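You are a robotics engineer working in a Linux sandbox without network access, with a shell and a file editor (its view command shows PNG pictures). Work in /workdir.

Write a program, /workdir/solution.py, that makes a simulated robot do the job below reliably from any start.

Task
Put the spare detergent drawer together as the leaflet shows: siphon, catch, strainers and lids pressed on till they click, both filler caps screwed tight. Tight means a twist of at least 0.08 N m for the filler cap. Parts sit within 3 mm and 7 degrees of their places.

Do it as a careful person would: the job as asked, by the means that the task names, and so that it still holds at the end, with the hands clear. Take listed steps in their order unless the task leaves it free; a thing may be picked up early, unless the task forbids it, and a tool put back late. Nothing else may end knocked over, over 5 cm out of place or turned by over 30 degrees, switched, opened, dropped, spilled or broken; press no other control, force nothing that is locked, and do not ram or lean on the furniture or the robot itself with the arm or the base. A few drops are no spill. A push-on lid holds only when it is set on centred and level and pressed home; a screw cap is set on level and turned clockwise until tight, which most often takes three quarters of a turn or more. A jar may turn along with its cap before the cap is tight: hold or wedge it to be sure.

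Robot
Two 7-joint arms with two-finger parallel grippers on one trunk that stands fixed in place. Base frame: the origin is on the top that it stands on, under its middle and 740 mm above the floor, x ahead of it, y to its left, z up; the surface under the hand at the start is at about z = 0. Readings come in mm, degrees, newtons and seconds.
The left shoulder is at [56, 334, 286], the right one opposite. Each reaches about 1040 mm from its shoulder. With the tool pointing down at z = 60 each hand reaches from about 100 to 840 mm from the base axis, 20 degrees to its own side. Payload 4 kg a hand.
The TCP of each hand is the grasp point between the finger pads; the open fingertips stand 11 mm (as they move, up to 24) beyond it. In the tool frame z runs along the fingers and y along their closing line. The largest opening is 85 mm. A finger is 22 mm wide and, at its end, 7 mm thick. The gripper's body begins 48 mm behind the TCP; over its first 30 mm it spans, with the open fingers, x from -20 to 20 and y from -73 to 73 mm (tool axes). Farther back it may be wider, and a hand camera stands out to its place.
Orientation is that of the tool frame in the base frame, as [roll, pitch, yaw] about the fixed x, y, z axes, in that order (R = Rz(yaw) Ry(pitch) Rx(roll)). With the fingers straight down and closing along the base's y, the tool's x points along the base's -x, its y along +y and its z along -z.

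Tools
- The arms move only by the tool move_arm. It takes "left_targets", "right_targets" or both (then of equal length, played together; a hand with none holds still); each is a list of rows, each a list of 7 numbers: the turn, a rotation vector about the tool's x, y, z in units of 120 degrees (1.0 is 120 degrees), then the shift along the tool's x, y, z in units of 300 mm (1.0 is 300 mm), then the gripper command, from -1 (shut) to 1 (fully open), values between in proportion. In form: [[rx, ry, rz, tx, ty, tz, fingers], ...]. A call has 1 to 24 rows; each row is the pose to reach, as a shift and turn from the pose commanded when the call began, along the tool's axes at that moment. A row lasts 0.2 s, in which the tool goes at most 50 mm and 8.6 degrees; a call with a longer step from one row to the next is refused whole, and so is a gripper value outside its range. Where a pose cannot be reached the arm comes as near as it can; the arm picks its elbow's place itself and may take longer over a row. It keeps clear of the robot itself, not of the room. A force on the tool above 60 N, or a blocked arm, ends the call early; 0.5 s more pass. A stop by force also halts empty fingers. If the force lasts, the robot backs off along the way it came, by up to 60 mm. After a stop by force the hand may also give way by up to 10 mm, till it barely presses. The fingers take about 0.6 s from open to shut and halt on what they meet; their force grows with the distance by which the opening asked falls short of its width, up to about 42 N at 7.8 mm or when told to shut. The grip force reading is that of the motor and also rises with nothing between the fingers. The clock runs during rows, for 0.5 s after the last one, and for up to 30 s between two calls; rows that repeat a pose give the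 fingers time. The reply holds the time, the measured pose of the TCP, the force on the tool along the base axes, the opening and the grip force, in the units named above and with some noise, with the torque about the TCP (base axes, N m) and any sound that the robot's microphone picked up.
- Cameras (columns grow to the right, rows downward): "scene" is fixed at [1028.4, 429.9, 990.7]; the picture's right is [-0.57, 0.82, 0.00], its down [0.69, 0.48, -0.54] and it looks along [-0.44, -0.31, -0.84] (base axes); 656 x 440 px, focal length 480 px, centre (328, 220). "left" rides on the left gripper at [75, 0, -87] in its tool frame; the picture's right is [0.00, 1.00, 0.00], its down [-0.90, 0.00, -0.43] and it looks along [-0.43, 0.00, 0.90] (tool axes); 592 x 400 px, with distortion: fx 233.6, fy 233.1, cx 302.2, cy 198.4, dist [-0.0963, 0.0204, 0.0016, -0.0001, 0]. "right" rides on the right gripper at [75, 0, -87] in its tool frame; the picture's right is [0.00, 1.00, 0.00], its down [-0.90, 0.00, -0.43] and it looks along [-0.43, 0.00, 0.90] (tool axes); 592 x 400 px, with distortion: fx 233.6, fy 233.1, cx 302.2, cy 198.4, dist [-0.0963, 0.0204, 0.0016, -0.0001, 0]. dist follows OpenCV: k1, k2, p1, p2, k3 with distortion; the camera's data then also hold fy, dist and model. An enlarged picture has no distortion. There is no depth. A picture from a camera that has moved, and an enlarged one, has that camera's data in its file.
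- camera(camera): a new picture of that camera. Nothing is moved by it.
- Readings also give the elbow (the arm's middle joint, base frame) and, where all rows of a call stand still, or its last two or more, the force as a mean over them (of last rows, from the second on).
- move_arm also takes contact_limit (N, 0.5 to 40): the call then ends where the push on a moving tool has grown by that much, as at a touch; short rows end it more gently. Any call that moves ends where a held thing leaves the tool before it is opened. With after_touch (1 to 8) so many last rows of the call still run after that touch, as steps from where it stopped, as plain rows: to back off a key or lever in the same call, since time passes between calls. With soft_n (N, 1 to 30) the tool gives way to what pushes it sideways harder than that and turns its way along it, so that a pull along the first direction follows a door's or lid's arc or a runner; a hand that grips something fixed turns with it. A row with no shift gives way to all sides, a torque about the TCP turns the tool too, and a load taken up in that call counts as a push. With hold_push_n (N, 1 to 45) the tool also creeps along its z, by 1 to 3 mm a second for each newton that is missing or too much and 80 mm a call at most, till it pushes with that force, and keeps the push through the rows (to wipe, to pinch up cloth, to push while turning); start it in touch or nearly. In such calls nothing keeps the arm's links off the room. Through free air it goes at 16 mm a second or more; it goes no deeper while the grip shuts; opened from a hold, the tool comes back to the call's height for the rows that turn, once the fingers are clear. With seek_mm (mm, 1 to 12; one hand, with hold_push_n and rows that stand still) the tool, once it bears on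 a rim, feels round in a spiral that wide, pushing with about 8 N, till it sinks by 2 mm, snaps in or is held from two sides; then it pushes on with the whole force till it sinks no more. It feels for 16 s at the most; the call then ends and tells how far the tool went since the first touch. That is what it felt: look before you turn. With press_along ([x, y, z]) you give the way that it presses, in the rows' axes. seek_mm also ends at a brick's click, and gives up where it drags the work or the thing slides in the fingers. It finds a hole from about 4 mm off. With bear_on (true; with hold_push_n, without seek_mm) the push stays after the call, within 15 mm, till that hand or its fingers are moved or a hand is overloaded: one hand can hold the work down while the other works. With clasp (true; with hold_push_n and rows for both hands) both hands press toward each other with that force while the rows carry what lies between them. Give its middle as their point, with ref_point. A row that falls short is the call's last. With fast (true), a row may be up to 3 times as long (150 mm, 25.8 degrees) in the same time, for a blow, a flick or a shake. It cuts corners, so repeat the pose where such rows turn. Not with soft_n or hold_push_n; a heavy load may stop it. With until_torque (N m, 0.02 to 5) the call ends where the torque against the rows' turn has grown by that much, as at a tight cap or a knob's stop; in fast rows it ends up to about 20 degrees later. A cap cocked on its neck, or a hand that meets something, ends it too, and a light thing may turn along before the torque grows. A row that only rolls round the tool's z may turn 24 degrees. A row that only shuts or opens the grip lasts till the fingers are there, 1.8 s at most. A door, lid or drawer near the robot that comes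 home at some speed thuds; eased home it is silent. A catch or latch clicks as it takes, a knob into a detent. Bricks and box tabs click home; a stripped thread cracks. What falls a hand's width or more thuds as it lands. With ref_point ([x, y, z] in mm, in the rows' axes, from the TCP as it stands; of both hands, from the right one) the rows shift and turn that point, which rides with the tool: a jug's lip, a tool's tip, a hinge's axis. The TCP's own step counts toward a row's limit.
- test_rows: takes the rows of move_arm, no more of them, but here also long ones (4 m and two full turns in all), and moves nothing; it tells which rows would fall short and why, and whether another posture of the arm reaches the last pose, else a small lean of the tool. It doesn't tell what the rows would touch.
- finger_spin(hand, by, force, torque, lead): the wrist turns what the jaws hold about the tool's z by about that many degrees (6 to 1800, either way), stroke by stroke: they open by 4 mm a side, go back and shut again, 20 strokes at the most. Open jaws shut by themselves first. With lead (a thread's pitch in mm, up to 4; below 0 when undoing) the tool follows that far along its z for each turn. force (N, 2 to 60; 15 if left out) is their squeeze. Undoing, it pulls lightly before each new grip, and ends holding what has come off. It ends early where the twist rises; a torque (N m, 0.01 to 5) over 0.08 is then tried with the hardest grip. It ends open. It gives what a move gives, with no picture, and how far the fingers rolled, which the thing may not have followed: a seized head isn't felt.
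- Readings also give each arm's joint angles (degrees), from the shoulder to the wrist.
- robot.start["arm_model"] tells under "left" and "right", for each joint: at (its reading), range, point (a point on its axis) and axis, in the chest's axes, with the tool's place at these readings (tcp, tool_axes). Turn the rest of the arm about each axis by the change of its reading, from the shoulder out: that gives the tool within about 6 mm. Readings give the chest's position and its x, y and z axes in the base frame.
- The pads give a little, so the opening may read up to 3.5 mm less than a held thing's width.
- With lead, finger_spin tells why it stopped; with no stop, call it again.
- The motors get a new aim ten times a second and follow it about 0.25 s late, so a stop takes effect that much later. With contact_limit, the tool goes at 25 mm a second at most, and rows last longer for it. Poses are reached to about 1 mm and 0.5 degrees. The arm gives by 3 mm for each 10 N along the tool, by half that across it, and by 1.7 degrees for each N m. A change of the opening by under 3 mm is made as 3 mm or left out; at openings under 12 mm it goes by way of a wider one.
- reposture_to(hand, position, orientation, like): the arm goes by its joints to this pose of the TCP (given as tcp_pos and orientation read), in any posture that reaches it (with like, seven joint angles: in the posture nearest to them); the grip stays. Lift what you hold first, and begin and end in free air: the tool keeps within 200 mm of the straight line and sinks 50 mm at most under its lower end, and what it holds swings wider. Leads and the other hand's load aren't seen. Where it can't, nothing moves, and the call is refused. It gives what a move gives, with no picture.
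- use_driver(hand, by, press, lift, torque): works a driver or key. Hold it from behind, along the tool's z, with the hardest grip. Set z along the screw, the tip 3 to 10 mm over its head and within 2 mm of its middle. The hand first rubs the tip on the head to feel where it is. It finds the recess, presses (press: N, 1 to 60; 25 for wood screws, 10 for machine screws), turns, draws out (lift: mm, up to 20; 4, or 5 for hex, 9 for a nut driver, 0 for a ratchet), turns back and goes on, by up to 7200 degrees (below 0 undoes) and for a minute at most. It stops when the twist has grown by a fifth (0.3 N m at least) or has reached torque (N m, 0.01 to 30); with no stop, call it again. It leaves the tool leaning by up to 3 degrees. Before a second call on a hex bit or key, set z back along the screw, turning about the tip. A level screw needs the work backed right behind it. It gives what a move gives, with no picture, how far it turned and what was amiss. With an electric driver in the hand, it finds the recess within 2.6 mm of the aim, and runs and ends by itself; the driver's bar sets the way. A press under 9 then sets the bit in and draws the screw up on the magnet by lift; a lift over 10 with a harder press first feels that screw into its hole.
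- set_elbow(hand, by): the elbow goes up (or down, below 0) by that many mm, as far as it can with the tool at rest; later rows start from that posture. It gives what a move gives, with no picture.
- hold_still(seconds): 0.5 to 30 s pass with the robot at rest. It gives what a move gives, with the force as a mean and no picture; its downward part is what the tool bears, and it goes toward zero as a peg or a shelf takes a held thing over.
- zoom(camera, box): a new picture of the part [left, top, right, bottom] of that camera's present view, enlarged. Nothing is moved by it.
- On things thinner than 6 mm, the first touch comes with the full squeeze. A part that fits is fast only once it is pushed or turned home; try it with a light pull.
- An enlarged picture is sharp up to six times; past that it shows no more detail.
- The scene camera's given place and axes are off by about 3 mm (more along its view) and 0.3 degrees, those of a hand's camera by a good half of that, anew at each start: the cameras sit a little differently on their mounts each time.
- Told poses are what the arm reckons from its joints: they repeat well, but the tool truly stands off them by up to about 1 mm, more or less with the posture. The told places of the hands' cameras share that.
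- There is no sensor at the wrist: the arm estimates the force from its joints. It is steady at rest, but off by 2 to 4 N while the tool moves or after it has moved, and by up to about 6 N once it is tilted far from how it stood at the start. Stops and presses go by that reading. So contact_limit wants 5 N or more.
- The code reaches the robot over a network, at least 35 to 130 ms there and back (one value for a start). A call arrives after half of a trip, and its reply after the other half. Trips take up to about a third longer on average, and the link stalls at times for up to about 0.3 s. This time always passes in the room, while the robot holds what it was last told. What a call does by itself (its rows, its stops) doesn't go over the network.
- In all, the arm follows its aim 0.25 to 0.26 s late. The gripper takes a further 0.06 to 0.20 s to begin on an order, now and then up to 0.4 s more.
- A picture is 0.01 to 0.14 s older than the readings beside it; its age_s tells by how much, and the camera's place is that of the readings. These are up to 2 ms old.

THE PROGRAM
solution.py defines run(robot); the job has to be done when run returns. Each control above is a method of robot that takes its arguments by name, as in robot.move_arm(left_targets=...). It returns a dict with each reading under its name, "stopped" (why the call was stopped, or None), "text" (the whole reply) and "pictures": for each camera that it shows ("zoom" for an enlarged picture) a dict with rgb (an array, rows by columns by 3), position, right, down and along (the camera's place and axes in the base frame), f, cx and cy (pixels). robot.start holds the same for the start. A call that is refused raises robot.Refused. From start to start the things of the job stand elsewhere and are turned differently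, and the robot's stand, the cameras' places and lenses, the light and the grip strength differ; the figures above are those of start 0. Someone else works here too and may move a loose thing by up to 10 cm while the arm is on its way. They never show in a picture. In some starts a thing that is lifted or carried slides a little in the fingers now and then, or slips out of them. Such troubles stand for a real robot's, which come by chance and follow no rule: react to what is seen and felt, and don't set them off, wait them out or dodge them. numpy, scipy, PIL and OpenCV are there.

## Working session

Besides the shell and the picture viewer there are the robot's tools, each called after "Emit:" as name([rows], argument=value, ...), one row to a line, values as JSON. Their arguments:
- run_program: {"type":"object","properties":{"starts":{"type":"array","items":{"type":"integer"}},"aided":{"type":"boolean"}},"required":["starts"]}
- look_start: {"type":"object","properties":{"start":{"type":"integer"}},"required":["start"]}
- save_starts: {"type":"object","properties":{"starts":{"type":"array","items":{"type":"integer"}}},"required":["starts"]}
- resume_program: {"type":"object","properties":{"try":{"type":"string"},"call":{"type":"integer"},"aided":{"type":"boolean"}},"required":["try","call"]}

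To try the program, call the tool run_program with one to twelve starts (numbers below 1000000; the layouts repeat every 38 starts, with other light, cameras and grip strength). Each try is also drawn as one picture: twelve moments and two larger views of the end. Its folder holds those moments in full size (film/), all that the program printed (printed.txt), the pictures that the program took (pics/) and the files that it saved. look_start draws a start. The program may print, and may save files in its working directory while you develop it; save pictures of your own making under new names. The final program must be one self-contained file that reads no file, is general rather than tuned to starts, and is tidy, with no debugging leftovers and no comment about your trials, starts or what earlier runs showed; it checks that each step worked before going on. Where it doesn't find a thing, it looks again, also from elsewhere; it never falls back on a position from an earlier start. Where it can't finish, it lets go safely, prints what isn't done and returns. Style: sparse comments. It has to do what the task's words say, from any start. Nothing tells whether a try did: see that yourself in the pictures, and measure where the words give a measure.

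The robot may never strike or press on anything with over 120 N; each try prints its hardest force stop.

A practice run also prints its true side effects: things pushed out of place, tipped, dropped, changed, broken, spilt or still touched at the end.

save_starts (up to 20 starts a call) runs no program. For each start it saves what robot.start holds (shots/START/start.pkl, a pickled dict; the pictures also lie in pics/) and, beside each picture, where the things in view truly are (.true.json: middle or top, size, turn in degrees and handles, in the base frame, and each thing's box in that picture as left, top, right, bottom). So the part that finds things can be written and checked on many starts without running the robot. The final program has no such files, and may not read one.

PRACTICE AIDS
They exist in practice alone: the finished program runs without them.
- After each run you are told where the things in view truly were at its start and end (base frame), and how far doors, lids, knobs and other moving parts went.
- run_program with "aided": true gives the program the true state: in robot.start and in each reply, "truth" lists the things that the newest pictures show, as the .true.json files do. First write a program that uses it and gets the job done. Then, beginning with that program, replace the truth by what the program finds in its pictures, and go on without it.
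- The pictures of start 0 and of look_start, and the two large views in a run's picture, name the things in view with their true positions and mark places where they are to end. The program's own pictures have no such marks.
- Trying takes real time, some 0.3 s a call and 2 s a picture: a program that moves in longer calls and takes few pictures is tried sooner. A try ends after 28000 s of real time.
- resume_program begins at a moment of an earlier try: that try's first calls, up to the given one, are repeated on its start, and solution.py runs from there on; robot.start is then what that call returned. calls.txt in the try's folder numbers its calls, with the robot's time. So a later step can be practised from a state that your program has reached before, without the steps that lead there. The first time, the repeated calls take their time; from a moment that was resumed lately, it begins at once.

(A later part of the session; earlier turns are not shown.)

```bash
cd /workdir && cat src/b_parts.py src/c_vision.py
```

```text
# ---------------------------------------------------------------- the gripper and the things (mm)

def fingertip(opening):
    """How far the fingertips stand beyond the TCP."""
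    return np.sqrt(57.5 ** 2 - (opening / 2 - 5.7) ** 2) - 33


def pad_spans(opening, play=0.0):
    tip = fingertip(opening)
    return [(22, (s * opening / 2, s * (opening / 2 + play + thick)), (tip - 38, tip - short))
            for s in (1, -1) for thick, short in ((7, 0), (13.5, 6.5))]


@functools.cache
def finger_shape(opening):
    """What the gripper hides from a camera."""
    tip, y = fingertip(opening), opening / 2
    outline = [(y, tip - 36), (y + 15, tip - 36), (y + 35, tip - 44), (min(y, 8), -58), (73, -70), (73, -97), (8, -97)]
    links = [Solid([(x, s * y, z) for x in (-19, 19) for y, z in outline]) for s in (1, -1)]
    return Shape([block(*span) for span in pad_spans(opening)] + links + [block(46, 70, (-100, -47))], step=20)


@functools.cache
def limb_shape(length):
    return Shape([lathe([(60, -45), (104, -15), (104, length + 15), (60, length + 45)])], step=200)


@functools.cache
def gripper_boxes(opening, play=PLAY):
    """The room that the gripper needs while it opens from a hold, with a safety margin."""
    tip, wide = fingertip(opening), opening + 2 * play
    spans = pad_spans(opening, play) + [
        (31, wide + 30, (tip - 44, tip - 36)), (36, wide + 66, (tip - 56, tip - 43)),
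        (40, min(146, wide + 90), (tip - 72, tip - 56)), (40, 146, (-97, tip - 72)), (76, 84, (-185, -78)),
        ((37, 99), 30, (-125, -81)), ((-57, -30), 36, (-119, -80)), ((33, 80), 92, (-162, -141))]
    return Boxes(*zip(*(block(*span).box for span in spans)), [0.8] * 4 + [1.5, 2, 3, 4, 3, 5, 4, 5])


def pad_shape(opening):
    """The two finger pads, to find the camera's place by."""
    tip, bend = fingertip(opening), np.radians(np.linspace(0, 90, 5))
    outline = np.r_[np.c_[6.2 + 4.7 * np.cos(bend), tip - 4.7 + 4.7 * np.sin(bend)], [[10.9, tip - 37.2]]]
    pads = [Solid([(u * x, s * (opening / 2 + y), z) for x, z in outline for u in (1, -1) for y in (0, 6.6)])
            for s in (1, -1)]
    seams = [(np.array([(10.9, s * (opening / 2 + 1.5), tip - z) for z in (4.7, 37.2)]), X) for s in (1, -1)]
    return Shape(pads, seams, 1)


def holds(shape, zone, across, up, floors, places=(0,), cost=0.0, steepest=60, spins=(0,)):
    """Grasps that close across a zone, leaning from the up direction, the pads' lowest corner on a floor."""
    low, high = np.array([(-s / 2, s / 2) if np.isscalar(s) else s for s in zone], float).T
    side, middle, width = np.cross(up, across), (low + high) / 2, (high - low) @ np.abs(across)
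    grid = np.array(list(itertools.product(*(np.arange(a, b + 0.1) if not n else [(a + b) / 2]
                                             for a, b, n in zip(low, high, across)))))
    offsets = np.array([0, -2, 2, -4, 4, -6, 6, -8, 8, -10, 10])
    for place, floor, angle, way in itertools.product(places, floors, range(-steepest, steepest + 1, 15), (1, -1)):
        ahead = turn(across, angle) @ -up
        R = np.c_[np.cross(way * across, ahead), way * across, ahead]
        tips = middle + (place + offsets[:, None]) * side + (floor + 11 * abs(ahead @ side) - middle @ up) * up
        tools = np.array([pose(R, tip - fingertip(width) * ahead) for tip in tips])
        costs = np.where(gripper_boxes(width + 2).at(tools).gap(shape.boxes) > 0, 0.04 * np.abs(offsets), np.inf)
        for k, tip in enumerate(tips):
            pad = (grid - tip) @ R
            pad = pad[(np.abs(pad[:, 0]) < 9.6) & (pad[:, 2] < -1) & (pad[:, 2] > -36)]
            span = np.linalg.norm(np.ptp(pad, axis=0)) if len(pad) else 0
            costs[k] += 30 / span if span > 5 else np.inf
        if np.isfinite(costs.min()):
            for spin_ in spins:
                yield pose(turn(Z, spin_)) @ tools[costs.argmin()], width, cost + costs.min() + 0.02 * abs(place)


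def chroma(rgb):
    logs = np.log(np.asarray(rgb, np.float32) + 6)
    return logs[..., 0] - logs[..., 1], logs[..., 2] - logs[..., 1]


def hue(angle, full, width):
    """How much pixels, balanced so that the table is grey 100, look like a colour (0 to 1)."""
    c, s = np.float32(np.cos(np.radians(angle))), np.float32(np.sin(np.radians(angle)))

    def likeness(rgb):
        a, b = chroma(rgb)
        along, aside = a * c + b * s, b * c - a * s
        return np.clip(along / full, 0, 1) * np.exp(-(aside / (0.04 + width * np.abs(along))) ** 2)
    return likeness


def pale(bright, warm):
    """Likewise for things that are brighter and warmer than the table but have no colour."""
    def likeness(rgb):
        a, b = chroma(rgb)
        level = np.log(np.asarray(rgb, np.float32).mean(-1) / 100 + 0.01)
        return np.maximum(np.minimum(bright * level + warm * (a - b), 2.5 - np.hypot(a, b) / 0.1), -0.5)
    return likeness


blue, pink, orange, tan = hue(146, 0.45, 0.25), hue(10, 0.3, 0.3), hue(-54, 0.65, 0.3), hue(-64, 0.4, 0.2)
green, pale_green = hue(217, 0.45, 0.2), hue(236, 0.18, 0.25)
white, paper, cream = pale(0.8, 1.5), pale(0.8, 1.6), pale(0.15, 5)


class Grasps:
    """Tool poses in a thing's frame, with their widths and costs."""

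    def __init__(self, rows):
        self.poses, self.widths, self.costs = (np.array(column) for column in zip(*rows))


class Kind:
    """A sort of thing: shape, colour, symmetry about z, ways to lie (the usual one first) and grasps.

    A thing that is open at one end has a mouth: points on its rim, and as many inside it.
    """

    def __init__(self, shape, tint, turns=1, downs=(-Z,), zones=(), coloured=None, mouth=None, waist=None):
        self.shape, self.tint, self.turns, self.coloured = shape, tint, turns, coloured or shape
        self.mouth = mouth and np.stack(mouth, 1)
        self.flip = twisted(np.eye(4), np.r_[0, 0, 0, np.pi * Y], waist * Z if waist else shape.middle)
        self.symmetries = np.array([pose(turn(Z, 360 * k / turns)) for k in range(turns)])
        self.rests = [pose(aligned(unit(np.array(down, float)), -Z)) for down in downs]
        for rest in self.rests:
            rest[:2, 3] = -apply(rest, shape.middle)[:2]
            rest[2, 3] = max(solid.radius - apply(rest, solid.points)[:, 2].min() for solid in shape.solids)
        self.zones = zones

    def grasps(self):
        return Grasps(row for zone in self.zones for row in holds(self.shape, *zone))


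def peg(x, y, top, tip, at=(0, 0)):
    return Solid(np.vstack([oblong(x, y, top, at), oblong(x, y, tip + 2, at), oblong(x - 2.4, y - 2.4, tip, at)]))


@functools.cache
def tray_fittings():
    """What tells one end of the tray from the other."""
    solids = [block((29, 83), (44.5, 47.5), (1, 45)), block(24, (80, 99), (1, 45)),
              lathe([(10, 1), (10, 36.5), (7, 38)], (56.25, 72.25))]
    solids += [block((46 * s, 64 * s), (-116, -99), (0, 40)) for s in (1, -1)]
    holes = [oblong(12.8, 8.8, 45, (0, 89))] + [oblong(9.1, 9.1, 40, (55 * s, -108.1)) for s in (1, -1)]
    return Shape(solids, [(hole, Z) for hole in holes])


def tray_kind():
    solids = [block(170, 200, (0, 3.8))] + tray_fittings().solids
    for s in (1, -1):
        solids += [block((85 * s, 82 * s), 200, (0, 45)), block(170, (100 * s, 97 * s), (0, 45)),
                   block((27.5 * s, 30.5 * s), 198, (1, 45))]
        solids += [block((23.6 * s, 29 * s), y, (1, 43)) for y in ((-15.4, -12.6), (-7.4, -4.6))]
    return Kind(Shape(solids, tray_fittings().marks), cream)


def flap_kind():
    shape = Shape([block(38, 22, (0, 4), 1), block(54, 4, (0.5, 40), 0.5), block(24, 12, (40, 64), 1.5)], step=2)
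    faces, sides = (22, 12, (41, 63)), (24, 10, (41, 63))
    return Kind(shape, blue, 2, (-Z, (0, -12, 1)), [(faces, Y, Z, (44,)), (sides, X, Z, (44,), (0,), 0.3),
                                                    (sides, X, Y, (-4.5,), (0,), 0.5)])


def catch_kind():
    shape = Shape([block(26, 18, (0, 16), 3), peg(12, 8, 1, -16)], step=1.5)
    long_way, short_way, stem = (26, 12, (3, 13)), (20, 18, (3, 13)), (12, 8, (-15, -3))
    return Kind(shape, orange, 2, (-Y, -X, Z, (0, -3, -1), (-2, 0, -1)), [
        (long_way, X, Z, (1.8,)), (short_way, Y, Z, (1.8,), (0,), 0.3),
        (long_way, X, Y, (-7.5,)), ((8, 8, (-16, 16)), Z, Y, (-7.5,), (0,), 2),
        (short_way, Y, X, (-9,)), (long_way, X, -Z, (-14,)),
        (stem, X, Y, (-7.5,), (4.5,), 0.5, 30), (stem, Y, X, (-9,), (-4.5,), 1, 0), (stem, X, -Z, (3,), (0,), 0, 0)])


def tube_kind(diameter, length, tint, bands=()):
    profile = [(diameter, 0), (diameter, length - 2), (diameter - 4, length)]
    marks = [(circle(diameter, z), None) for z in bands] + [(circle(diameter / 2 - 0.7, 0), -Z)]
    ends = Shape([lathe([profile[0], (diameter, bands[0])]), lathe([(diameter, bands[1])] + profile[1:])]) if bands else None
    line, table = (diameter, 0, (0, length - 2)), 1.5 - diameter / 2
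    zones = [(line, X, Z, (length - 17, length - 23), (0,), 0, 30), (line, X, -Z, (-17,), (0,), 0, 30),
             (line, X, Y, (table,), (8 - length / 2, 0, length / 2 - 9)),
             ((12, 12, (0, length)), Z, Y, (table,), (0,), 2)]
    mouth = circle(0.75 * diameter, 0), circle(0.2 * diameter, 0)
    return Kind(Shape([lathe(profile)], marks, 1.5), tint, 24, (-Y, -Z, Z), zones, ends, mouth)


def tank_kind(length, tint):
    solids = [block(48, length - 2, (0, 3)), lathe([(8, 2), (8, 15.5), (6, 16.5)])]
    for s in (1, -1):
        solids += [block((25 * s, 22 * s), length - 2, (0, 60), 1.2),
                   block(48, (s * length / 2, s * (length / 2 - 3)), (0, 60), 1.2)]
    sides, places = (50, 110, (0, 60)), (0, -length / 5, length / 5)
    zones = [(sides, X, Z, (44,), places, 0, 45), (sides, X, -Z, (-18,), places, 0, 30),
             (((22, 25), 110, (0, 60)), Z, X, (8,), places, 1, 30)]
    mouth = [[(s * x, y, 60) for s in (1, -1) for y in np.linspace(-0.45, 0.45, 20) * length] for x in (23.2, 14)]
    return Kind(Shape(solids), tint, 2, (-Z, -X, Z), zones, mouth=mouth)


def lid_kind(length, tint):
    plug = np.vstack([oblong(43, length - 7, 7), oblong(43, length - 7, 2), oblong(39, length - 7, 0)])
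    top = np.vstack([oblong(48.4 - a, length - 1.6 - b, z) for a, b in ((0, 6), (2, 2), (6, 0)) for z in (7.3, 9.7)])
    shape = Shape([Solid(top, 0.8), Solid(plug), lathe([(24, 8), (24, 21.3), (22, 22.5)])], [(circle(18, 22.5), Z)])
    neck, plate, places = (0, 24, (11, 21)), (50, 130, (7, 10)), (0, -45, 45)
    return Kind(shape, tint, 2, (-Z, Z, (-6, 0, 7)), [
        (neck, Y, Z, (12,), (0,), 0, 45), (neck, Y, Z, (12,), (0,), 0.7, 45, (45, 90, 135)),
        (plate, X, Z, (1.5,), places, 3), (plate, X, -Z, (-15,), places, 1, 30),
        (((8, 21), 130, (0, 10.5)), Z, X, (10,), places[1:], 5, 30)], mouth=(circle(20.5, 22.5), circle(9, 22.5)), waist=8.5)


def cap_kind():
    shape = Shape([lathe([(34, 0), (34, 12.8), (31.4, 16)])], [(circle(24.3, 0), -Z)], 2)
    line = (35, 0, (0, 14))
    zones = [(line, X, Z, (1.8,)), (line, X, -Z, (-14.2,)), (line, X, Y, (-9,))]
    return Kind(shape, white, 24, (-Z, Z, -Y), zones, mouth=(circle(29, 0), circle(20, 0)))


def front_kind():
    solids = [block(180, (-12, 0), (0, 74), 2), block(112, (-26, -9), (0, 12), 2)]
    for x in (55, -55):
        solids += [block((x - 8, x + 8), (-2, 14), (39, 46), 0.8), peg(8, 8, 41, 18.3, (x, 9.3))]
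    edges = (120, (-10, -2), (0, 74))
    return Kind(Shape(solids), pale_green, 1, (-Z, (0, -62, 14), (0, 22, -1)), [
        ((130, (-12, 0), (20, 72)), Y, Z, (48,), (0, -30, 30)),
        (edges, Z, Y, (-11, -7), (0, -28, 28), 2, 30), (edges, Z, -Y, (-4,), (0, -28, 28), 2, 30)])


def leaflet_kind():
    lean = turn(X, 63.1)
    panel = Solid(block(420, 297, 2).points @ lean.T + (0, -29.3, 133), axes=lean)
    prop = Solid([(x, y, z) for x in (-205, 205) for y, z in ((-94, 0), (96, 0), (-26, 130))], axes=lean)
    return Kind(Shape([panel, prop], step=8), paper, coloured=Shape([panel], step=8))


def block_kind():
    return Kind(Shape([block(40, 40, (0, 18))], step=2), tan, 4)


LIKELY, SURE = 0.2, 0.4  # the worth of a sighting that counts, and of those that settle where a thing is


class Thing:
    """A thing in the room. Its pose is kept relative to what bears it: a hand, another thing or the table.

    A part goes entry mm deep into its seat on its parent, and finds the way in from play mm aside.
    """

    def __init__(self, name, kind, parent=None, seat=(0, 0, 0), entry=0.0, play=(0, 0), joint='loose'):
        self.name, self.kind, self.shape = name, kind, kind.shape
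        self.parent, self.seat, self.entry, self.play, self.joint = parent, pose(p=seat), entry, play, joint
        self.base = self.local = self.gripped = self.sure = self.last_seen = None
        self.fast, self.tumbled, self.trust, self.mishaps = False, False, 0.0, 0

    @property
    def T(self):
        return self.local if self.base is None else self.base.T @ self.local

    @property
    def known(self):
        return self.local is not None

    @property
    def middle(self):
        return apply(self.T, self.shape.middle)

    @property
    def home(self):
        """Where the thing belongs in the finished drawer."""
        return self.T if self.parent is None else self.parent.home @ self.seat

    @property
    def offset(self):
        """Where the part's foot is, seen from its seat."""
        return (inverse(self.home) @ self.T)[:3, 3]

    def put(self, T, base=None):
        self.base, self.local = base, T if base is None else inverse(base.T) @ T

    def forget(self):
        if self.known and (self.trust > SURE or self.last_seen is None):
            self.last_seen = self.middle
        self.base = self.local = None
        self.fast, self.trust = False, 0.0


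def the_things():
    """The leaflet, the tray, the wooden block and the parts in the leaflet's order."""
    tray, strainer, cap = Thing('tray', tray_kind()), tube_kind(18, 48, white, (8, 34)), cap_kind()
    sides = (('detergent', 192, blue, (-56.25, 0, 3.8)), ('softener', 140, pink, (56.25, -26.25, 3.8)))
    tanks = [Thing(f'{name} tank', tank_kind(length, tint), tray, seat, 41.2, (0.7, 0.7))
             for name, length, tint, seat in sides]
    lids = [Thing(f'{name} lid', lid_kind(length, tint), tank, (0, 0, 53.5), 6.5, (1.2, 0.5), 'click')
            for (name, length, tint, _), tank in zip(sides, tanks)]
    return Thing('leaflet', leaflet_kind()), tray, Thing('block', block_kind()), [
        Thing('powder flap', flap_kind(), tray, (0, -10, 3.8), 41.2, (0.5, 0.6)),
        Thing('release catch', catch_kind(), tray, (0, 89, 45), 16, (0.9, 0.8), 'click'),
        Thing('siphon cap', tube_kind(22, 60, green), tray, (56.25, 72.25, 6.2), 31.8, (1.2, 1.2), 'click'),
        *tanks,
        *(Thing(f'strainer of the {tank.name}', strainer, tank, (0, 0, 4.4), 12.1, (1.0, 1.0), 'click') for tank in tanks),
        *lids,
        *(Thing(f'filler cap of the {lid.name}', cap, lid, (0, 0, 12.6), 9.9, (0.9, 0.9), 'screw') for lid in lids),
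        Thing('drawer front', front_kind(), tray, (0, -117.4, 1), 20.7, (1.0, 0.8))]


# ---------------------------------------------------------------- pictures and edge fitting

class View:
    """An undistorted picture with its camera's pose."""

    def __init__(self, picture, mount=np.eye(4), blockers=(), balance=(1, 1, 1)):
        axes = np.array([picture['right'], picture['down'], picture['along']], float).T
        self.told = pose(Rotation.from_matrix(axes).as_matrix(), picture['position'])
        self.T = self.told @ mount
        self.f, self.centre = picture['f'], np.array([picture['cx'], picture['cy']]) - 0.5
        self.rgb = np.asarray(picture['rgb'], np.float32) * np.float32(balance)
        self.size = np.array(self.rgb.shape[1::-1])
        self.blockers = list(blockers)
        self.blurs = {}

    @property
    def eye(self):
        return self.T[:3, 3]

    def project(self, points):
        q = (points - self.eye) @ self.T[:3, :3]
        depth = np.maximum(q[..., 2], 1e-3)
        return self.centre + self.f * q[..., :2] / depth[..., None], depth

    def rays(self, pixels):
        q = (np.asarray(pixels, float) - self.centre) / self.f
        return unit(np.concatenate([q, np.ones(q.shape[:-1] + (1,))], -1) @ self.T[:3, :3].T)

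    def on_level(self, pixels, z):
        rays = self.rays(pixels)
        return self.eye + rays * ((z - self.eye[2]) / np.minimum(rays[..., 2], -1e-3))[..., None]

    def inside(self, pixels, border=2):
        return ((pixels > border) & (pixels < self.size - 1 - border)).all(-1)

    def sees(self, points, others=()):
        seen = self.inside(self.project(points)[0])
        for shape, T in self.blockers + list(others):
            back = inverse(T)
            eye, local = apply(back, self.eye), apply(back, points)
            ray = local - eye
            t = np.clip(ray @ (shape.middle - eye) / (ray * ray).sum(1), 0, 1)
            near = seen & (np.linalg.norm(eye + t[:, None] * ray - shape.middle, axis=1) < shape.reach)
            if near.any():
                seen[near] = ~shape.hides(eye, local[near])
        return seen

    def colours(self, pixels, blur=0.8):
        blur = round(blur * 2) / 2 or 0.5
        if blur not in self.blurs:
            self.blurs[blur] = cv2.GaussianBlur(self.rgb, (0, 0), blur)
        flat = np.asarray(pixels, np.float32).reshape(len(pixels), -1, 2)
        found = cv2.remap(self.blurs[blur], flat, None, cv2.INTER_LINEAR, borderMode=cv2.BORDER_REPLICATE)
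        return found.reshape(np.shape(pixels)[:-1] + (3,))


def edge_peaks(view, pixels, normals, reach, tint, outline):
    """Along each normal: the offsets (px) and strengths of the four clearest edges."""
    step = max(0.75, reach / 24)
    count = int(np.ceil(reach / step)) + 4
    offsets = np.arange(-count, count + 1) * step
    lines = pixels[:, None] + normals[:, None] * offsets[:, None]
    aside = normals[:, None, ::-1] * (1, -1) * max(1.5, step)
    profile = sum(view.colours(lines + k * aside, max(1.0, 0.6 * step)) for k in (-1, 0, 1)) / 3
    inner, outer = profile[:, :-4], profile[:, 4:]
    change = gaussian_filter1d(profile, 0.8, axis=1, order=1)[:, 2:-2] * 4
    grey = change.mean(-1)
    slope = np.sqrt(grey ** 2 + 3 * ((change - grey[..., None]) ** 2).sum(-1))
    contrast = slope / ((inner + outer).mean(-1) / 2 + 25)
    left, mid, right = slope[:, :-2], slope[:, 1:-1], slope[:, 2:]
    where = offsets[3:-3] + step * np.clip(0.5 * (left - right) / np.minimum(left - 2 * mid + right, -1e-6), -1, 1)
    contrast = contrast[:, 1:-1]
    strength = ((mid > left) & (mid >= right)) * contrast ** 2 / (contrast ** 2 + 0.045 ** 2)
    strength *= np.clip(contrast / (0.3 * contrast.max(1, keepdims=True) + 1e-6), 0.3, 1)
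    if tint is not None:
        fall = np.clip(0.5 + (tint(inner) - tint(outer))[:, 1:-1] * 3, 0, 1)
        strength *= np.where(outline[:, None], 0.3 + 0.7 * fall, 0.65)
    best = np.argsort(-strength, axis=1)[:, :4]
    return np.take_along_axis(where, best, 1), np.take_along_axis(strength, best, 1)


class Edges:
    """A shape's visible edge points in some views, with the picture edges found near them (mm)."""

    def __init__(self, shape, T, views, reach, tint=None, others=(), most=260):
        parts, about = [], apply(T, shape.middle)
        for index, view in enumerate(views):
            at, along, out, length, rim = shape.edges_from(apply(inverse(T), view.eye))
            at, along, out = apply(T, at), along @ T[:3, :3].T, out @ T[:3, :3].T
            keep = np.flatnonzero(view.sees(at, others) & (at[:, 2] > -3))
            if len(keep) < 4:
                continue
            thin = max(1.0, len(keep) / most)
            keep = keep[(np.arange(int(len(keep) / thin)) * thin).astype(int)]
            at, along, out, length, rim = at[keep], along[keep], out[keep], length[keep] * thin, rim[keep]
            pixels, depth = view.project(at)
            normal = unit(view.project(at + 0.1 * along)[0] - pixels)[:, ::-1] * (1, -1)
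            moved = (view.project(at + 0.1 * out)[0] - pixels) * 10
            scale = (normal * moved).sum(1)
            normal, scale = normal * np.sign(scale)[:, None], np.abs(scale)
            pixel = 1 / np.median(scale)
            offsets, strength = edge_peaks(view, pixels, normal, max(4.0, reach / pixel), tint, rim)
            parts.append((at, out, length, offsets / scale[:, None], strength,
                          np.full(len(at), pixel), np.full(len(at), index)))
        self.count = sum(len(p[0]) for p in parts)
        if self.count:
            self.at, self.out, self.length, self.offsets, self.strength, self.pixel, self.view = (
                np.concatenate(c) for c in zip(*parts))
            self.gain = np.c_[self.out, np.cross(self.at - about, self.out)]
            self.weight = self.length / self.length.sum()

    def support(self, moves, width):
        """How well each row of moves (mm along the normals) puts the points on picture edges."""
        miss = (self.offsets.astype(np.float32) - moves[..., None].astype(np.float32)) / width[:, None].astype(np.float32)
        return (self.strength.astype(np.float32) / (1 + miss * miss) ** 2).max(-1) @ self.weight

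    def matches(self, moves, width):
        miss = self.offsets - moves[:, None]
        worth = self.strength / (1 + (miss / width[:, None]) ** 2) ** 2
        best = worth.argmax(1)[:, None]
        return np.take_along_axis(miss, best, 1)[:, 0], np.take_along_axis(worth, best, 1)[:, 0]


class Fit:
    """A pose, how well the edges in sight support it, and their length against the shape's size."""

    def __init__(self, T, score=0.0, seen=0.0):
        self.T, self.score, self.seen, self.worth = T, score, seen, 0.0


def spread(shift=(0, 0, 0), swing=(0, 0, 0), axes=np.eye(3)):
    """Standard deviations (mm, degrees) along and about some axes, as columns of twists."""
    columns = np.zeros((6, 6))
    columns[:3, :3] = axes * np.broadcast_to(shift, 3)
    columns[3:, 3:] = axes * np.radians(np.broadcast_to(swing, 3))
    return columns[:, np.abs(columns).sum(0) > 0]


def fit(shape, start, views, prior, tint=None, others=(), wobble=0.0):
    """Move a shape from its start pose, within the prior, until its edges lie on those of the views.

    Each view may stand off its reckoned place by about wobble mm.
    """
    about = apply(start, shape.middle)
    size = prior.shape[1]
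    lever = np.r_[1, 1, 1, [0.8 * shape.reach] * 3]
    reach = 2.5 * np.sqrt(((prior * lever[:, None]) ** 2).sum(1)).max() + 2 * wobble
    x = np.zeros(size + (3 * len(views) if wobble else 0))
    random = np.random.default_rng(1)
    fine = 0
    for stage in range(8):
        edges = Edges(shape, twisted(start, prior @ x[:size], about), views, reach, tint, others)
        if edges.count < 8:
            return Fit(start)
        gain = edges.gain @ prior
        floor = np.maximum(1.3 * edges.pixel, 0.3)
        if reach > 4 * np.median(floor) + 2 * wobble:
            mean, cloud = np.zeros(size), random.normal(size=(150 * size, size))
            cloud *= min(1.3, 0.5 * reach / (np.abs(gain).sum(1).mean() / 2 + 1e-6))
            for shrink in (4, 6, 9):
                tries = np.vstack([np.zeros(size), mean, mean + cloud])
                worth = edges.support(tries @ gain.T, np.maximum(floor + wobble, reach / shrink))
                worth -= 0.002 * ((tries + x[:size]) ** 2).sum(1)
                elite = tries[np.argsort(-worth)[:4 * size]]
                mean = elite[0]
                cloud = random.normal(size=(100 * size, len(elite))) @ (elite - elite.mean(0)) / np.sqrt(len(elite))
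        else:
            mean = np.zeros(size)
        if wobble:
            mine = edges.view[:, None] == np.arange(len(views))
            gain = np.c_[gain, (mine[:, :, None] * edges.out[:, None] * wobble).reshape(edges.count, -1)]
        step = np.r_[mean, x[size:]]
        base = np.r_[x[:size], np.zeros(len(x) - size)]
        noise = np.maximum(0.6 * edges.pixel, 0.1)
        for shrink in (4, 5, 6, 8, 10, 12):
            miss, worth = edges.matches(gain @ step, np.maximum(floor, reach / shrink))
            weight = worth * edges.weight * 16 * np.sqrt(len(views)) / noise ** 2
            information = (gain.T * weight) @ gain + np.eye(len(x))
            step += np.linalg.solve(information, gain.T @ (weight * miss) - base - step)
        x = base + step
        least = 4 * np.median(floor) + 2 * wobble
        fine += reach <= least
        if fine == 2:
            break
        reach = max(reach / 2.5, 0.99 * least)
    score = edges.matches(gain @ step, 1.5 * floor)[1] @ edges.weight
    return Fit(twisted(start, prior @ x[:size], about), score, edges.length.sum() / (8 * shape.reach))
```

```bash
cd /workdir && cat lg trb; cat dev/spy.py; ls runs | tail -14; ./lg 044_start400 150 | awk '{t=$1+0} t>430 && t<640' | head -120
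```

```text
#!/bin/bash
# compact log
cat runs/$1*/log.txt | sed "s/,\? *'hardest[^,}]*//; s/{}//" | grep -v 'move_arm *$\|reposture_to *$' | sed 's/  */ /g; s/-0\. /0 /g; s/-0\.\]/0]/g; s/\. / /g; s/\.\]/]/g; s/check_//; s/ of th / /' | cut -c1-${2:-170}
#!/bin/bash
for r in runs/$1_*; do echo "== ${r#runs/} $(tail -1 $r/log.txt | cut -c1-18)"; grep "TROUBLE\|Error" $r/log.txt | grep -v "no longer where\|was refused" | sed 's/  */ /g; s/TROUBLE the //; s/ of the / /' | cut -c1-110; done
import time,pickle,os,traceback,sys,base64
np.set_printoptions(precision=1,suppress=True,linewidth=200)
_LOG=open('log.txt','w'); _N=[0]; _T=[0.]; _TRUTH={}; _CALLS=[0]; _VERB=[0]
def log(*a): print(f'{_T[0]:6.1f}',*a,file=_LOG,flush=True)
def _draw(view,items,others=()):
    im=(255*(np.clip(view.rgb,0,255)/255)**.7).astype(np.uint8)[:,:,::-1].copy()
    for shape,T in items:
        at,al,out,ln,rim=shape.edges_from(apply(inverse(T),view.eye)); at=apply(T,at)
        if not len(at): continue
        s=view.sees(at,others); px=view.project(at[s])[0]
        for (u,v),r in zip(px,rim[s]): cv2.circle(im,(int(u*16),int(v*16)),12,(0,0,255) if r else (0,255,255),-1,cv2.LINE_AA,4)
    return im
_fit=fit
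def fit(shape,start,views,prior,tint=None,others=(),*a,**k):
    F=_fit(shape,start,views,prior,tint,others,*a,**k)
    fr=sys._getframe(1); th=fr.f_locals.get('thing'); up=fr.f_back if fr.f_code.co_name=='measure' else fr
    while up.f_code.co_name.startswith('<'): up=up.f_back
    who=up.f_code.co_name
    if who in _QUIET: return F
    _N[0]+=1; d=apply(F.T,shape.middle)-apply(start,shape.middle)
    log(f'   fit{_N[0]} {who} {th.name[:14] if th else ""} s={F.score:.2f} n={F.seen:.2f} d={d} r={Rotation.from_matrix(F.T[:3,:3]@start[:3,:3].T).as_rotvec(degrees=True)}'.replace('  ',' ').replace('[ ','['))
    cv2.imwrite(f'fit{_N[0]:03d}.jpg',np.hstack([_draw(v,[(shape,F.T)],others)[:399] for v in views[:2]]))
    return F
_QUIET=("identify","calibrate","locate")
_ident=Sight.identify
def identify(self,thing,views,start,*a,**k):
    F=_ident(self,thing,views,start,*a,**k)
    if sys._getframe(1).f_code.co_name=='take':
        _N[0]+=1; log(f'   fit{_N[0]} low s={F.score:.2f} w={F.worth:.2f} d={apply(F.T,thing.shape.middle)-thing.middle}'); cv2.imwrite(f'fit{_N[0]:03d}.jpg',_draw(views[0],[(thing.shape,F.T)]))
    return F
Sight.identify=identify
_scan=Sight.scan
def scan(self,hand,whole,things,*a):
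    old={t:(t.T,t.trust,t.middle) for t in things if t.known}; _scan(self,hand,whole,things,*a)
    log('   scan',hand.name,*[t.name[:11]+(':LOST' if not t.known else f':{t.trust:.2f}' if t not in old else f':{t.trust-old[t][1]:+.2f} d={t.middle-old[t][2]} a={angle_between(old[t][0]@t.kind.symmetries,t.T).min():.0f}') for t in things if t.known or t in old])
Sight.scan=scan
_KEYS={'stopped','text','time','chest position','chest axes','stops so far','pictures','truth'}
class Spy:
    def __init__(self,robot): self._r=robot; self.start=robot.start; self.Refused=robot.Refused
    def __getattr__(self,name):
        f=getattr(self._r,name)
        def g(**k):
            try: r=f(**k)
            except self.Refused as e: log('  REFUSED',name,str(e)[:200]); raise
            _CALLS[0]+=1; _T[0]=r.get('time',_T[0])
            extra={a:b for a,b in r.items() if a not in _KEYS and not a.startswith(('left','right','stopped'))}
            if name not in('zoom','camera') and (r['stopped'] and 'by as much as was asked' not in r['stopped'] or extra): log(f'  #{_CALLS[0]}',name,str(r['stopped'] or '')[:110].replace('the force on the tool changed by as much as was asked','TOUCH').split('; the comm')[0],extra or '')
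            for t in r.get('truth',[]): _TRUTH.setdefault(t['name'],{})[0]=t
            return r
        return g
_init=Job.__init__
def _ji(self,robot): _init(self,Spy(robot))
Job.__init__=_ji
_call=Hand.call
def call(self,tool,aim=None,**k):
    r=_call(self,tool,aim,**k)
    opt={a:b for a,b in k.items() if a in('contact_limit','hold_push_n','seek_mm','until_torque','by','torque','soft_n')}
    if opt and (self.load or 'hold_push_n' in opt):
        log(f'  #{_CALLS[0]}',*[f'{a[:4]}={b}' for a,b in opt.items()],'off',self.load.offset if self.load else self.T[:3,3],'F',self.force,'M',r[self.name+'_moment'],'o',self.opening)
    return r
Hand.call=call
def _all(job): return [job.leaflet]+job.things+list(job.hands)
def dump(job):
    A=_all(job)
    def enc(v):
        return ('@',A.index(v)) if isinstance(v,(Thing,Hand)) else ('B',v.poses,v.half,np.array(v.margin)) if isinstance(v,Boxes) else [enc(x) for x in v] if isinstance(v,list) else v
    skip=('seat','entry','play','kind','shape','robot','arm','lens','hands','things','parts','room','fixtures','mast')
    st=[{k:enc(v) for k,v in vars(o).items() if k not in skip} for o in A+[job.room,job]]
    s={k:v for k,v in job.robot.start.items() if k not in('pictures','truth')}
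    s['pictures']={c:{k:(v.shape if k=='rgb' else v) for k,v in p.items()} for c,p in job.robot.start['pictures'].items()}
    pickle.dump((st,s,_CALLS[0]),open(f'state{_CALLS[0]:04d}.pkl','wb'))
def restore(robot,blob):
    st,s,_CALLS[0]=pickle.loads(base64.b64decode(blob))
    for p in s['pictures'].values(): p['rgb']=np.zeros(p['rgb'],np.uint8)
    robot.start=s; job=Job(robot); A=_all(job)
    def dec(v):
        if isinstance(v,tuple) and len(v) and isinstance(v[0],str): return A[v[1]] if v[0]=='@' else Boxes(*v[1:]) if v[0]=='B' else v
        return [dec(x) for x in v] if isinstance(v,list) else v
    for o,d in zip(A+[job.room,job],st): vars(o).update({k:dec(v) for k,v in d.items() if k not in('seat','entry','play')})
    return job
def _wrap(name,save):
    f=getattr(Job,name)
    def g(self,*a,**k):
        if save: dump(self)
        log(f'#{_CALLS[0]}',name,*[x.name for x in a if hasattr(x,'name')],*[f'cost {x.cost:.0f} {x.take.hand.name}' for x in a if isinstance(x,Leg)]); return f(self,*a,**k)
    setattr(Job,name,g)
for _n in('is_tight','take','work_free','hand_over','set_down','insert','make_way','slide_drawer','withdraw','press','press_on_top','screw','search','recover','survey','inspect'):
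    if hasattr(Job,_n): _wrap(_n,_n not in('make_way','is_tight','press','press_on_top','screw'))
_ti=Trouble.__init__
def _tr(self,*a): log('  TROUBLE',*a); Exception.__init__(self,*a)
Trouble.__init__=_tr
043_start413
043_start414
044_start397
044_start398
044_start400
044_start401
044_start403
044_start405
044_start406
044_start407
044_start409
044_start415
044_start416
044_start446
 431.1 fit109 low s=0.58 w=0.50 d=[-0.2 -0.1 0.1]
 435.8 fit110 load detergent lid s=0.49 n=0.84 d=[0.3 0.7 0 ] r=[0.3 -0.5 0.1]
 435.8 fit111 load detergent lid s=0.57 n=0.85 d=[-0.2 0 -1.9] r=[-0.4 0.3 -0.2]
 435.8 fit112 load detergent lid s=0.57 n=0.85 d=[-0.2 -0.1 -1.9] r=[-0.4 0.3 -0.2]
 435.8 #372 insert detergent lid
 438.8 fit113 load detergent lid s=0.39 n=0.84 d=[0.1 0.9 0 ] r=[-0.1 -0.5 0.1]
 438.8 fit114 load detergent lid s=0.48 n=0.85 d=[-0.1 0.1 -1.9] r=[-0.8 0.2 -0.2]
 438.8 fit115 load detergent lid s=0.48 n=0.85 d=[-0.1 0.1 -1.9] r=[-0.8 0.2 -0.2]
 438.8 fit116 drawer s=0.72 n=2.05 d=[1.1 2.1 0 ] r=[-0.1 0 0.4]
 438.8 fit117 drawer detergent tank s=0.64 n=0.41 d=[0.2 -0.8 0 ] r=[0 0 -0.1]
 442.3 #378 cont=18 off [ 0.7 0.3 14.7] F [-1.9 0.1 0.6] M [-0.36, -0.34, 0.24] o 24.0
 442.3 fit118 load detergent lid s=0.40 n=0.84 d=[0 1 -0.1] r=[-0.1 -0.5 0.1]
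 442.3 fit119 load detergent lid s=0.48 n=0.85 d=[-0.1 0.2 -1.7] r=[-1.2 0.1 -0.2]
 442.3 fit120 load detergent lid s=0.34 n=0.92 d=[-0.5 12.3 -2.2] r=[-2.7 0.2 0.3]
 442.3 fit121 drawer s=0.81 n=1.81 d=[0.1 0.4 -0.3] r=[-0.2 0 0.1]
 442.3 fit122 drawer detergent tank s=0.57 n=0.38 d=[0.1 0 0 ] r=[0 0 -0.1]
 444.3 #382 cont=18 off [0.3 0.1 8.8] F [0.3 0.3 1.7] M [-0.3, 0.0, 0.37] o 24.0
 446.4 #383 cont=6 off [-0.6 0.1 4.5] F [0 0 3.5] M [-0.14, -0.12, 0.34] o 24.0
 448.9 #385 cont=6 off [ 0.7 -0.1 4.5] F [-0.7 0.3 5.1] M [-0.06, -0.12, 0.13] o 24.0
 452.2 #388 cont=6 off [0 1.4 4.6] F [-0.4 -1.6 2.8] M [0.14, -0.11, 0.2] o 24.0
 454.5 #390 cont=6 off [-0.4 -0.1 4.7] F [ 0.8 -0.5 4.3] M [-0.12, 0.04, 0.23] o 24.0
 457.8 #393 cont=6 off [-0.5 -0.4 4.5] F [-1.6 0 6.5] M [-0.35, -0.25, 0.27] o 24.0
 461.2 #396 cont=6 off [0.2 0.3 4.4] F [-0.3 0.2 5.7] M [-0.35, -0.07, 0.02] o 24.0
 463.7 #398 cont=6 off [0.2 0.2 4.4] F [-0.3 0.8 6.8] M [-0.42, 0.03, -0.06] o 24.0
 467.0 #401 cont=6 off [-0.3 -1.2 4.4] F [-0.4 -0.9 4.3] M [-0.01, -0.12, 0.16] o 24.0
 469.6 #403 cont=6 off [-0.7 1.1 4.4] F [-1.5 -1.3 1 ] M [-0.09, -0.19, 0.11] o 24.0
 472.1 #405 cont=6 off [ 1.1 -0.3 4.5] F [-0.5 1.2 3.3] M [-0.22, -0.27, 0.07] o 24.0
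 475.4 #408 cont=6 off [1.1 1 4.5] F [0.1 0.6 5.6] M [-0.41, -0.05, -0.05] o 24.0
 478.6 #411 cont=6 off [-3.2 0.7 9.4] F [0.4 0.4 1.8] M [-0.22, -0.14, 0.04] o 24.0
 481.1 #413 cont=6 off [-3 0.1 4.5] F [ 0 -2.3 4.3] M [-0.26, -0.05, 0.09] o 24.0
 483.6 #415 cont=6 off [0.7 0 4.5] F [-1.5 0.2 4.2] M [-0.25, 0.01, 0.26] o 24.0
 486.9 #418 cont=6 off [ 1.1 -1.1 4.6] F [0.7 0.4 5.1] M [-0.33, 0.15, 0.08] o 24.0
 489.2 #420 cont=6 off [-1.9 -0.8 4.5] F [ 1 -1.8 3.9] M [-0.34, -0.09, -0.03] o 24.0
 492.1 #422 cont=6 off [1.8 0.1 4.7] F [-1.2 2.1 2.9] M [-0.46, -0.12, -0.04] o 24.0
 494.6 #424 cont=6 off [-1.1 0.2 4.5] F [-0.4 -0.1 5 ] M [-0.66, 0.02, -0.05] o 24.0
 498.0 #427 cont=6 off [ 0.4 -1.7 4.7] F [-0.2 0.6 0.8] M [-0.44, -0.03, 0.11] o 24.0
 500.4 #429 cont=6 off [ 3.8 -1.8 4.6] F [-1.3 2.4 2.4] M [-0.56, -0.32, 0.05] o 24.0
 500.4 TROUBLE the detergent lid does not go into its place
 500.4 #429 recover detergent lid
 502.5 #431 insert detergent lid
 503.4 fit123 load detergent lid s=0.40 n=0.84 d=[0 1 -0.1] r=[0.4 -0.5 0.1]
 503.4 fit124 load detergent lid s=0.51 n=0.85 d=[-0.1 0.1 -1.9] r=[-0.5 0.1 -0.2]
 503.4 fit125 load detergent lid s=0.51 n=0.85 d=[-0.1 0.1 -1.9] r=[-0.5 0.1 -0.2]
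 503.4 fit126 drawer s=0.72 n=1.97 d=[-1.6 -3.7 0 ] r=[-0.1 0 -0.1]
 503.4 fit127 drawer detergent tank s=0.47 n=0.40 d=[-0.4 -0.6 0 ] r=[0 0 -0.5]
 506.8 #437 cont=18 off [-0.3 0.2 14.8] F [1.3 0.8 0.7] M [-0.24, -0.04, 0.2] o 24.0
 506.8 fit128 load detergent lid s=0.39 n=0.85 d=[0 1 -0.1] r=[0.2 -0.5 0 ]
 506.8 fit129 load detergent lid s=0.49 n=0.85 d=[-0.1 0.1 -1.8] r=[-0.7 0 -0.2]
 506.8 fit130 load detergent lid s=0.19 n=0.87 d=[-0.3 5.8 -1.9] r=[-0.9 0.1 -0.2]
 506.8 fit131 drawer s=0.83 n=1.80 d=[-0.1 0 -0.3] r=[-0.2 0 0 ]
 506.8 fit132 drawer detergent tank s=0.62 n=0.37 d=[-0.1 0 0 ] r=[0 0 0]
 508.8 #441 cont=18 off [-0.3 0.2 9.1] F [ 0.4 -0.7 0.7] M [-0.09, -0.1, 0.16] o 24.0
 510.5 #442 cont=6 off [-0.9 0.6 4.5] F [-0.2 -0.9 4 ] M [-0.07, 0.04, 0.15] o 24.0
 514.3 #445 cont=6 off [-0.6 0.2 4.6] F [-2 -0.6 2 ] M [0.02, -0.31, 0.02] o 24.0
 516.8 #447 cont=6 off [ 0.4 -0.4 4.4] F [-0.9 -0.1 4.5] M [-0.09, -0.28, -0.05] o 24.0
 520.2 #450 cont=6 off [0.6 0.6 4.4] F [0 0.7 4.7] M [-0.26, 0.01, 0.04] o 24.0
 522.8 #452 cont=6 off [-0.1 -0.1 4.6] F [-0.7 0.8 1.1] M [-0.12, -0.14, 0.02] o 24.0
 525.3 #454 cont=6 off [-0.3 -0.4 4.5] F [ 0.5 -0.5 4.2] M [-0.11, 0.03, -0.06] o 24.0
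 529.0 #457 cont=6 off [ 0.2 -0.6 4.6] F [ 0.8 -0.1 2.1] M [-0.1, 0.13, 0.05] o 24.0
 531.5 #459 cont=6 off [-0.1 -0.6 4.4] F [ 0.5 -0.8 4 ] M [-0.12, 0.02, -0.05] o 24.0
 534.7 #462 cont=6 off [1.7 0.6 4.5] F [ 0.4 -1.7 3.2] M [-0.02, 0.07, -0.05] o 24.0
 537.5 #464 cont=6 off [ 0.4 -0.9 4.5] F [-0.3 -0.4 0.7] M [-0.12, -0.03, -0.06] o 24.0
 539.8 #466 cont=6 off [-1.7 -0.2 8.1] F [-0.6 -2.4 0.1] M [0.06, -0.1, -0.18] o 24.0
 542.6 #468 cont=6 off [-0.1 0.6 4.7] F [-1.2 -0.8 2.3] M [-0.09, -0.12, 0.04] o 24.0
 545.4 #470 cont=6 off [1.5 0 4.7] F [0.5 1.1 2.4] M [-0.31, 0.09, 0.03] o 24.0
 548.0 #472 cont=6 off [0.8 0.8 4.5] F [-2.3 -0.9 4.8] M [-0.2, -0.16, 0.02] o 24.0
 551.4 #475 cont=6 off [-0.9 -1.1 4.3] F [ 0.6 -0.2 5.2] M [-0.25, 0.07, 0.06] o 24.0
 554.5 #478 cont=6 off [-0.8 2.3 8 ] F [0.7 0.6 0.9] M [-0.4, -0.01, 0.05] o 24.0
 557.0 #480 cont=6 off [0.2 1.3 4.7] F [-0.7 -0.9 4.1] M [-0.13, -0.13, 0.19] o 24.0
 560.2 #483 cont=6 off [1.7 0.1 4.4] F [0.1 0.2 3.9] M [-0.32, 0.08, 0.26] o 24.0
 562.5 #485 cont=6 off [ 2.1 -0.8 4.3] F [-0.2 -0.3 5 ] M [-0.31, -0.08, 0.16] o 24.0
 566.1 #488 cont=6 off [-2.2 1.1 7.8] F [ 0 0.4 -0.2] M [-0.38, -0.14, 0.09] o 24.0
 566.1 TROUBLE the detergent lid does not go into its place
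 566.1 #488 recover detergent lid
 568.2 #490 set_down detergent lid cost 19 right
 576.2 #492 cont=18 off [ -74.8 -239 -31.1] F [-1.5 0.1 1.1] M [-0.28, -0.32, 0.05] o 24.0
 578.9 #493 cont=6 off [ -75.4 -239.1 -54.6] F [-0.3 -0.6 0.9] M [-0.1, -0.32, 0.09] o 24.0
 581.0 #495 take detergent lid cost 7 right
 583.0 scan right detergent l:+0.70 d=[-0.1 -0.2 0 ] a=0
 588.6 fit133 low s=0.55 w=0.48 d=[-0.2 -0.3 0.1]
 593.0 fit134 load detergent lid s=0.55 n=0.84 d=[-0.1 0 0 ] r=[0.1 0.2 0 ]
 593.0 fit135 load detergent lid s=0.55 n=0.84 d=[-0.1 0 0 ] r=[0.1 0.3 -0.1]
 593.0 #510 insert detergent lid
 595.4 fit136 load detergent lid s=0.51 n=0.84 d=[-0.1 0.2 0 ] r=[-0.1 0.2 0 ]
 595.4 fit137 load detergent lid s=0.51 n=0.84 d=[-0.1 0.1 -0.1] r=[-0.2 0.2 0 ]
 595.4 fit138 drawer s=0.76 n=2.02 d=[-0.7 -0.4 -0.1] r=[-0.2 0 -0.1]
 595.4 fit139 drawer detergent tank s=0.64 n=0.41 d=[0.1 0.2 0 ] r=[0 0 0]
 598.6 #516 cont=18 off [ 0.2 -0.2 15.2] F [-0.8 -0.1 0.2] M [-0.2, -0.33, 0.21] o 24.0
 598.6 fit140 load detergent lid s=0.48 n=0.84 d=[-0.1 0.2 0 ] r=[-0.4 0.1 0 ]
 598.6 fit141 load detergent lid s=0.48 n=0.84 d=[-0.1 0.2 0 ] r=[-0.5 0.1 0 ]
 598.6 fit142 load detergent lid s=0.11 n=0.87 d=[-0.3 6.9 0.6] r=[-9.4 -0.3 0.1]
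 598.6 fit143 drawer s=0.71 n=1.81 d=[0.2 -0.3 -0.3] r=[-0.2 0 0 ]
 598.6 fit144 drawer detergent tank s=0.52 n=0.38 d=[-0.1 0.5 0 ] r=[0 0 -0.1]
 600.6 #520 cont=18 off [ 0.1 -0.3 8.5] F [-0.1 0.5 -1.6] M [-0.21, -0.11, 0.07] o 24.0
 602.3 #521 cont=6 off [-0.1 0.1 3 ] F [-0.2 0.4 1.1] M [-0.2, -0.12, 0.09] o 24.0
 603.3 #522 cont=8 off [-0.7 0.5 2.8] F [-1.2 -1.2 7.8] M [-0.22, -0.08, 0.15] o 24.0
 603.3 #522 press right
 605.2 #523 hold=12 off [-0.7 0.6 2.6] F [-0.3 0.2 10.6] M [-0.21, -0.09, 0.11] o 24.0
 607.2 #524 move_arm {'heard': 'snap'}
 607.2 #524 hold=20 off [-0.7 0.6 1.2] F [-3.3 -4.4 20.4] M [-0.25, -0.09, 0.15] o 24.0
 608.6 #525 hold=8 off [-0.7 0.6 1.3] F [-0.9 -1 7.9] M [-0.12, -0.21, 0.15] o 24.0
 610.9 fit145 drawer s=0.75 n=2.90 d=[0.3 0.1 0 ] r=[-0.1 0 0.1]
 610.9 fit146 drawer detergent tank s=0.00 n=0.00 d=[0 0 0] r=[0 0 0]
 610.9 #529 take softener lid cost 7 left
 610.9 #529 make_way right
 624.4 scan left softener li:+0.69 d=[ 2 -0.4 0 ] a=0
 629.7 fit147 low s=0.66 w=0.66 d=[ 0.1 -0.4 -0.1]
 634.0 fit148 load softener lid s=0.57 n=0.94 d=[-0.6 0.2 -0.1] r=[0 -0.1 0.1]
 634.0 fit149 load softener lid s=0.60 n=0.94 d=[-0.4 0.2 -0.5] r=[0.1 -0.3 0.2]
 634.0 #544 insert softener lid
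 639.5 fit150 load softener lid s=0.52 n=0.94 d=[0 -0.5 -0.1] r=[0.1 0 0 ]
 639.5 fit151 load softener lid s=0.56 n=0.94 d=[0 -0.2 -0.6] r=[0.3 0.1 0 ]
 639.5 fit152 drawer s=0.77 n=2.18 d=[-1.7 -1.5 -0.5] r=[0.1 0 -0.4]
 639.5 fit153 drawer softener tank s=0.66 n=0.46 d=[0.5 -0.4 0 ] r=[0 0 0]
```

```bash
cd /workdir && ./lg 044_start446 170 | awk '{t=$1+0} t>55 && t<175' | head -90; ls runs/044_start446 | grep -v "^fit\|^state"
```

```text
 69.8 fit8 load powder flap s=0.63 n=0.49 d=[1.3 -0.2 0 ] r=[-0.1 0.3 0.1]
 69.8 fit9 load powder flap s=0.64 n=0.53 d=[1.1 -0.1 -0.8] r=[-0.5 0.1 0.3]
 69.8 fit10 drawer s=0.71 n=1.81 d=[0.2 -1.1 -0.9] r=[0 0 0.2]
 73.3 #105 cont=18 off [-0.3 -0.1 50.3] F [-0.3 -0.4 1.1] M [-0.04, 0.31, 0.0] o 23.9
 73.3 fit11 load powder flap s=0.63 n=0.49 d=[1.2 -0.3 0 ] r=[-0.1 0.3 0 ]
 73.3 fit12 load powder flap s=0.63 n=0.53 d=[1.1 -0.1 -0.4] r=[-0.6 0.2 0.3]
 73.3 fit13 drawer s=0.72 n=1.76 d=[0 0.1 -0.9] r=[0 0 0]
 74.8 #109 cont=18 off [ 0.1 -0.2 43.2] F [-1.3 -0.6 1.8] M [-0.08, 0.05, -0.04] o 23.9
 76.5 #110 cont=6 off [-0.6 -0.5 36.6] F [-1.5 0.1 1.2] M [-0.01, 0.14, 0.11] o 23.9
 79.1 #111 cont=8 off [0.4 0.1 0.8] F [-1 0.2 4 ] M [-0.15, 0.16, 0.14] o 23.9
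 81.2 fit14 drawer s=0.54 n=2.32 d=[0.1 -1.1 -0.9] r=[0 0 0.1]
 81.2 fit15 drawer s=0.55 n=2.33 d=[0.3 -1.1 -1.1] r=[0 0 0.1]
 81.2 fit16 insert powder flap s=0.67 n=0.52 d=[0.6 -0.6 -2 ] r=[0.1 -0.5 -0.1]
 81.2 #116 take release catch cost 16 left
 87.3 scan left release cat:+0.78 d=[ 0 0.2 -0.1] a=0
 92.7 fit17 low s=0.72 w=0.72 d=[ 0.3 0 -0.2]
 95.0 TROUBLE the left hand did not arrive: stopped in row 1 (left hand): the force on the tool changed by as much as was asked; the commanded pose now lies on the row's 
 95.0 #127 recover release catch
 96.2 #128 take release catch cost 17 left
 107.4 scan left release cat:+0.73 d=[ 0.7 -1.9 0 ] a=0
 112.5 fit18 low s=0.84 w=0.83 d=[-0.3 0 -0.1]
 114.9 TROUBLE the left hand did not arrive: stopped in row 1 (left hand): the force on the tool changed by as much as was asked; the commanded pose now lies on the row's
 114.9 #138 recover release catch
 116.0 #139 take release catch cost 17 right
 116.0 #139 make_way left
 129.8 scan right release cat:+0.81 d=[ 0.8 -1.2 0.4] a=0
 135.0 fit19 low s=0.69 w=0.69 d=[0.4 0.2 0.3]
 139.7 fit20 load release catch s=0.68 n=0.43 d=[0.6 0.5 0 ] r=[-0.1 0 -0.4]
 139.7 fit21 load release catch s=0.66 n=0.43 d=[0.6 0.2 -0.2] r=[-0.4 0.2 -0.8]
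 139.7 #154 hand_over release catch
 146.0 fit22 load release catch s=0.71 n=0.43 d=[-0.6 -0.3 -0.3] r=[0 0.3 -0.2]
 146.0 fit23 load release catch s=0.70 n=0.43 d=[-0.6 -0.1 -0.2] r=[0.1 0.6 -0.5]
 155.4 fit24 hand_over release catch s=0.94 n=0.35 d=[1.9 -1.7 -1.7] r=[0 0.1 -0.1]
 157.8 fit25 hand_over release catch s=0.99 n=0.35 d=[-0.1 -0.5 -0.4] r=[0 0 0]
 163.1 fit26 load release catch s=0.74 n=0.26 d=[-0.7 0.5 -0.3] r=[0.1 -1.5 0.7]
 163.1 fit27 load release catch s=0.76 n=0.26 d=[-0.1 -0.1 -0.3] r=[1.1 -4.6 2.1]
 163.1 #167 insert release catch
 163.1 #167 make_way right
calls.txt
film
film.png
log.txt
pics
printed.txt
solution.py
```

```bash
cd /workdir && python3 mont.py /tmp/m.png 3 0.8 runs/044_start446/fit017.jpg runs/044_start446/fit018.jpg runs/044_start446/fit019.jpg; sed -n '122,128p;133,139p' runs/044_start446/calls.txt | cut -c1-330
```

```text
122 88.1 s zoom
123 89.0 s move_arm
124 92.7 s move_arm
125 92.8 s zoom
126 93.6 s move_arm
127 95.0 s move_arm
128 96.2 s move_arm
133 107.9 s zoom
134 108.8 s move_arm
135 112.5 s move_arm
136 112.6 s zoom
137 113.4 s move_arm
138 114.9 s move_arm
139 116.0 s move_arm
```

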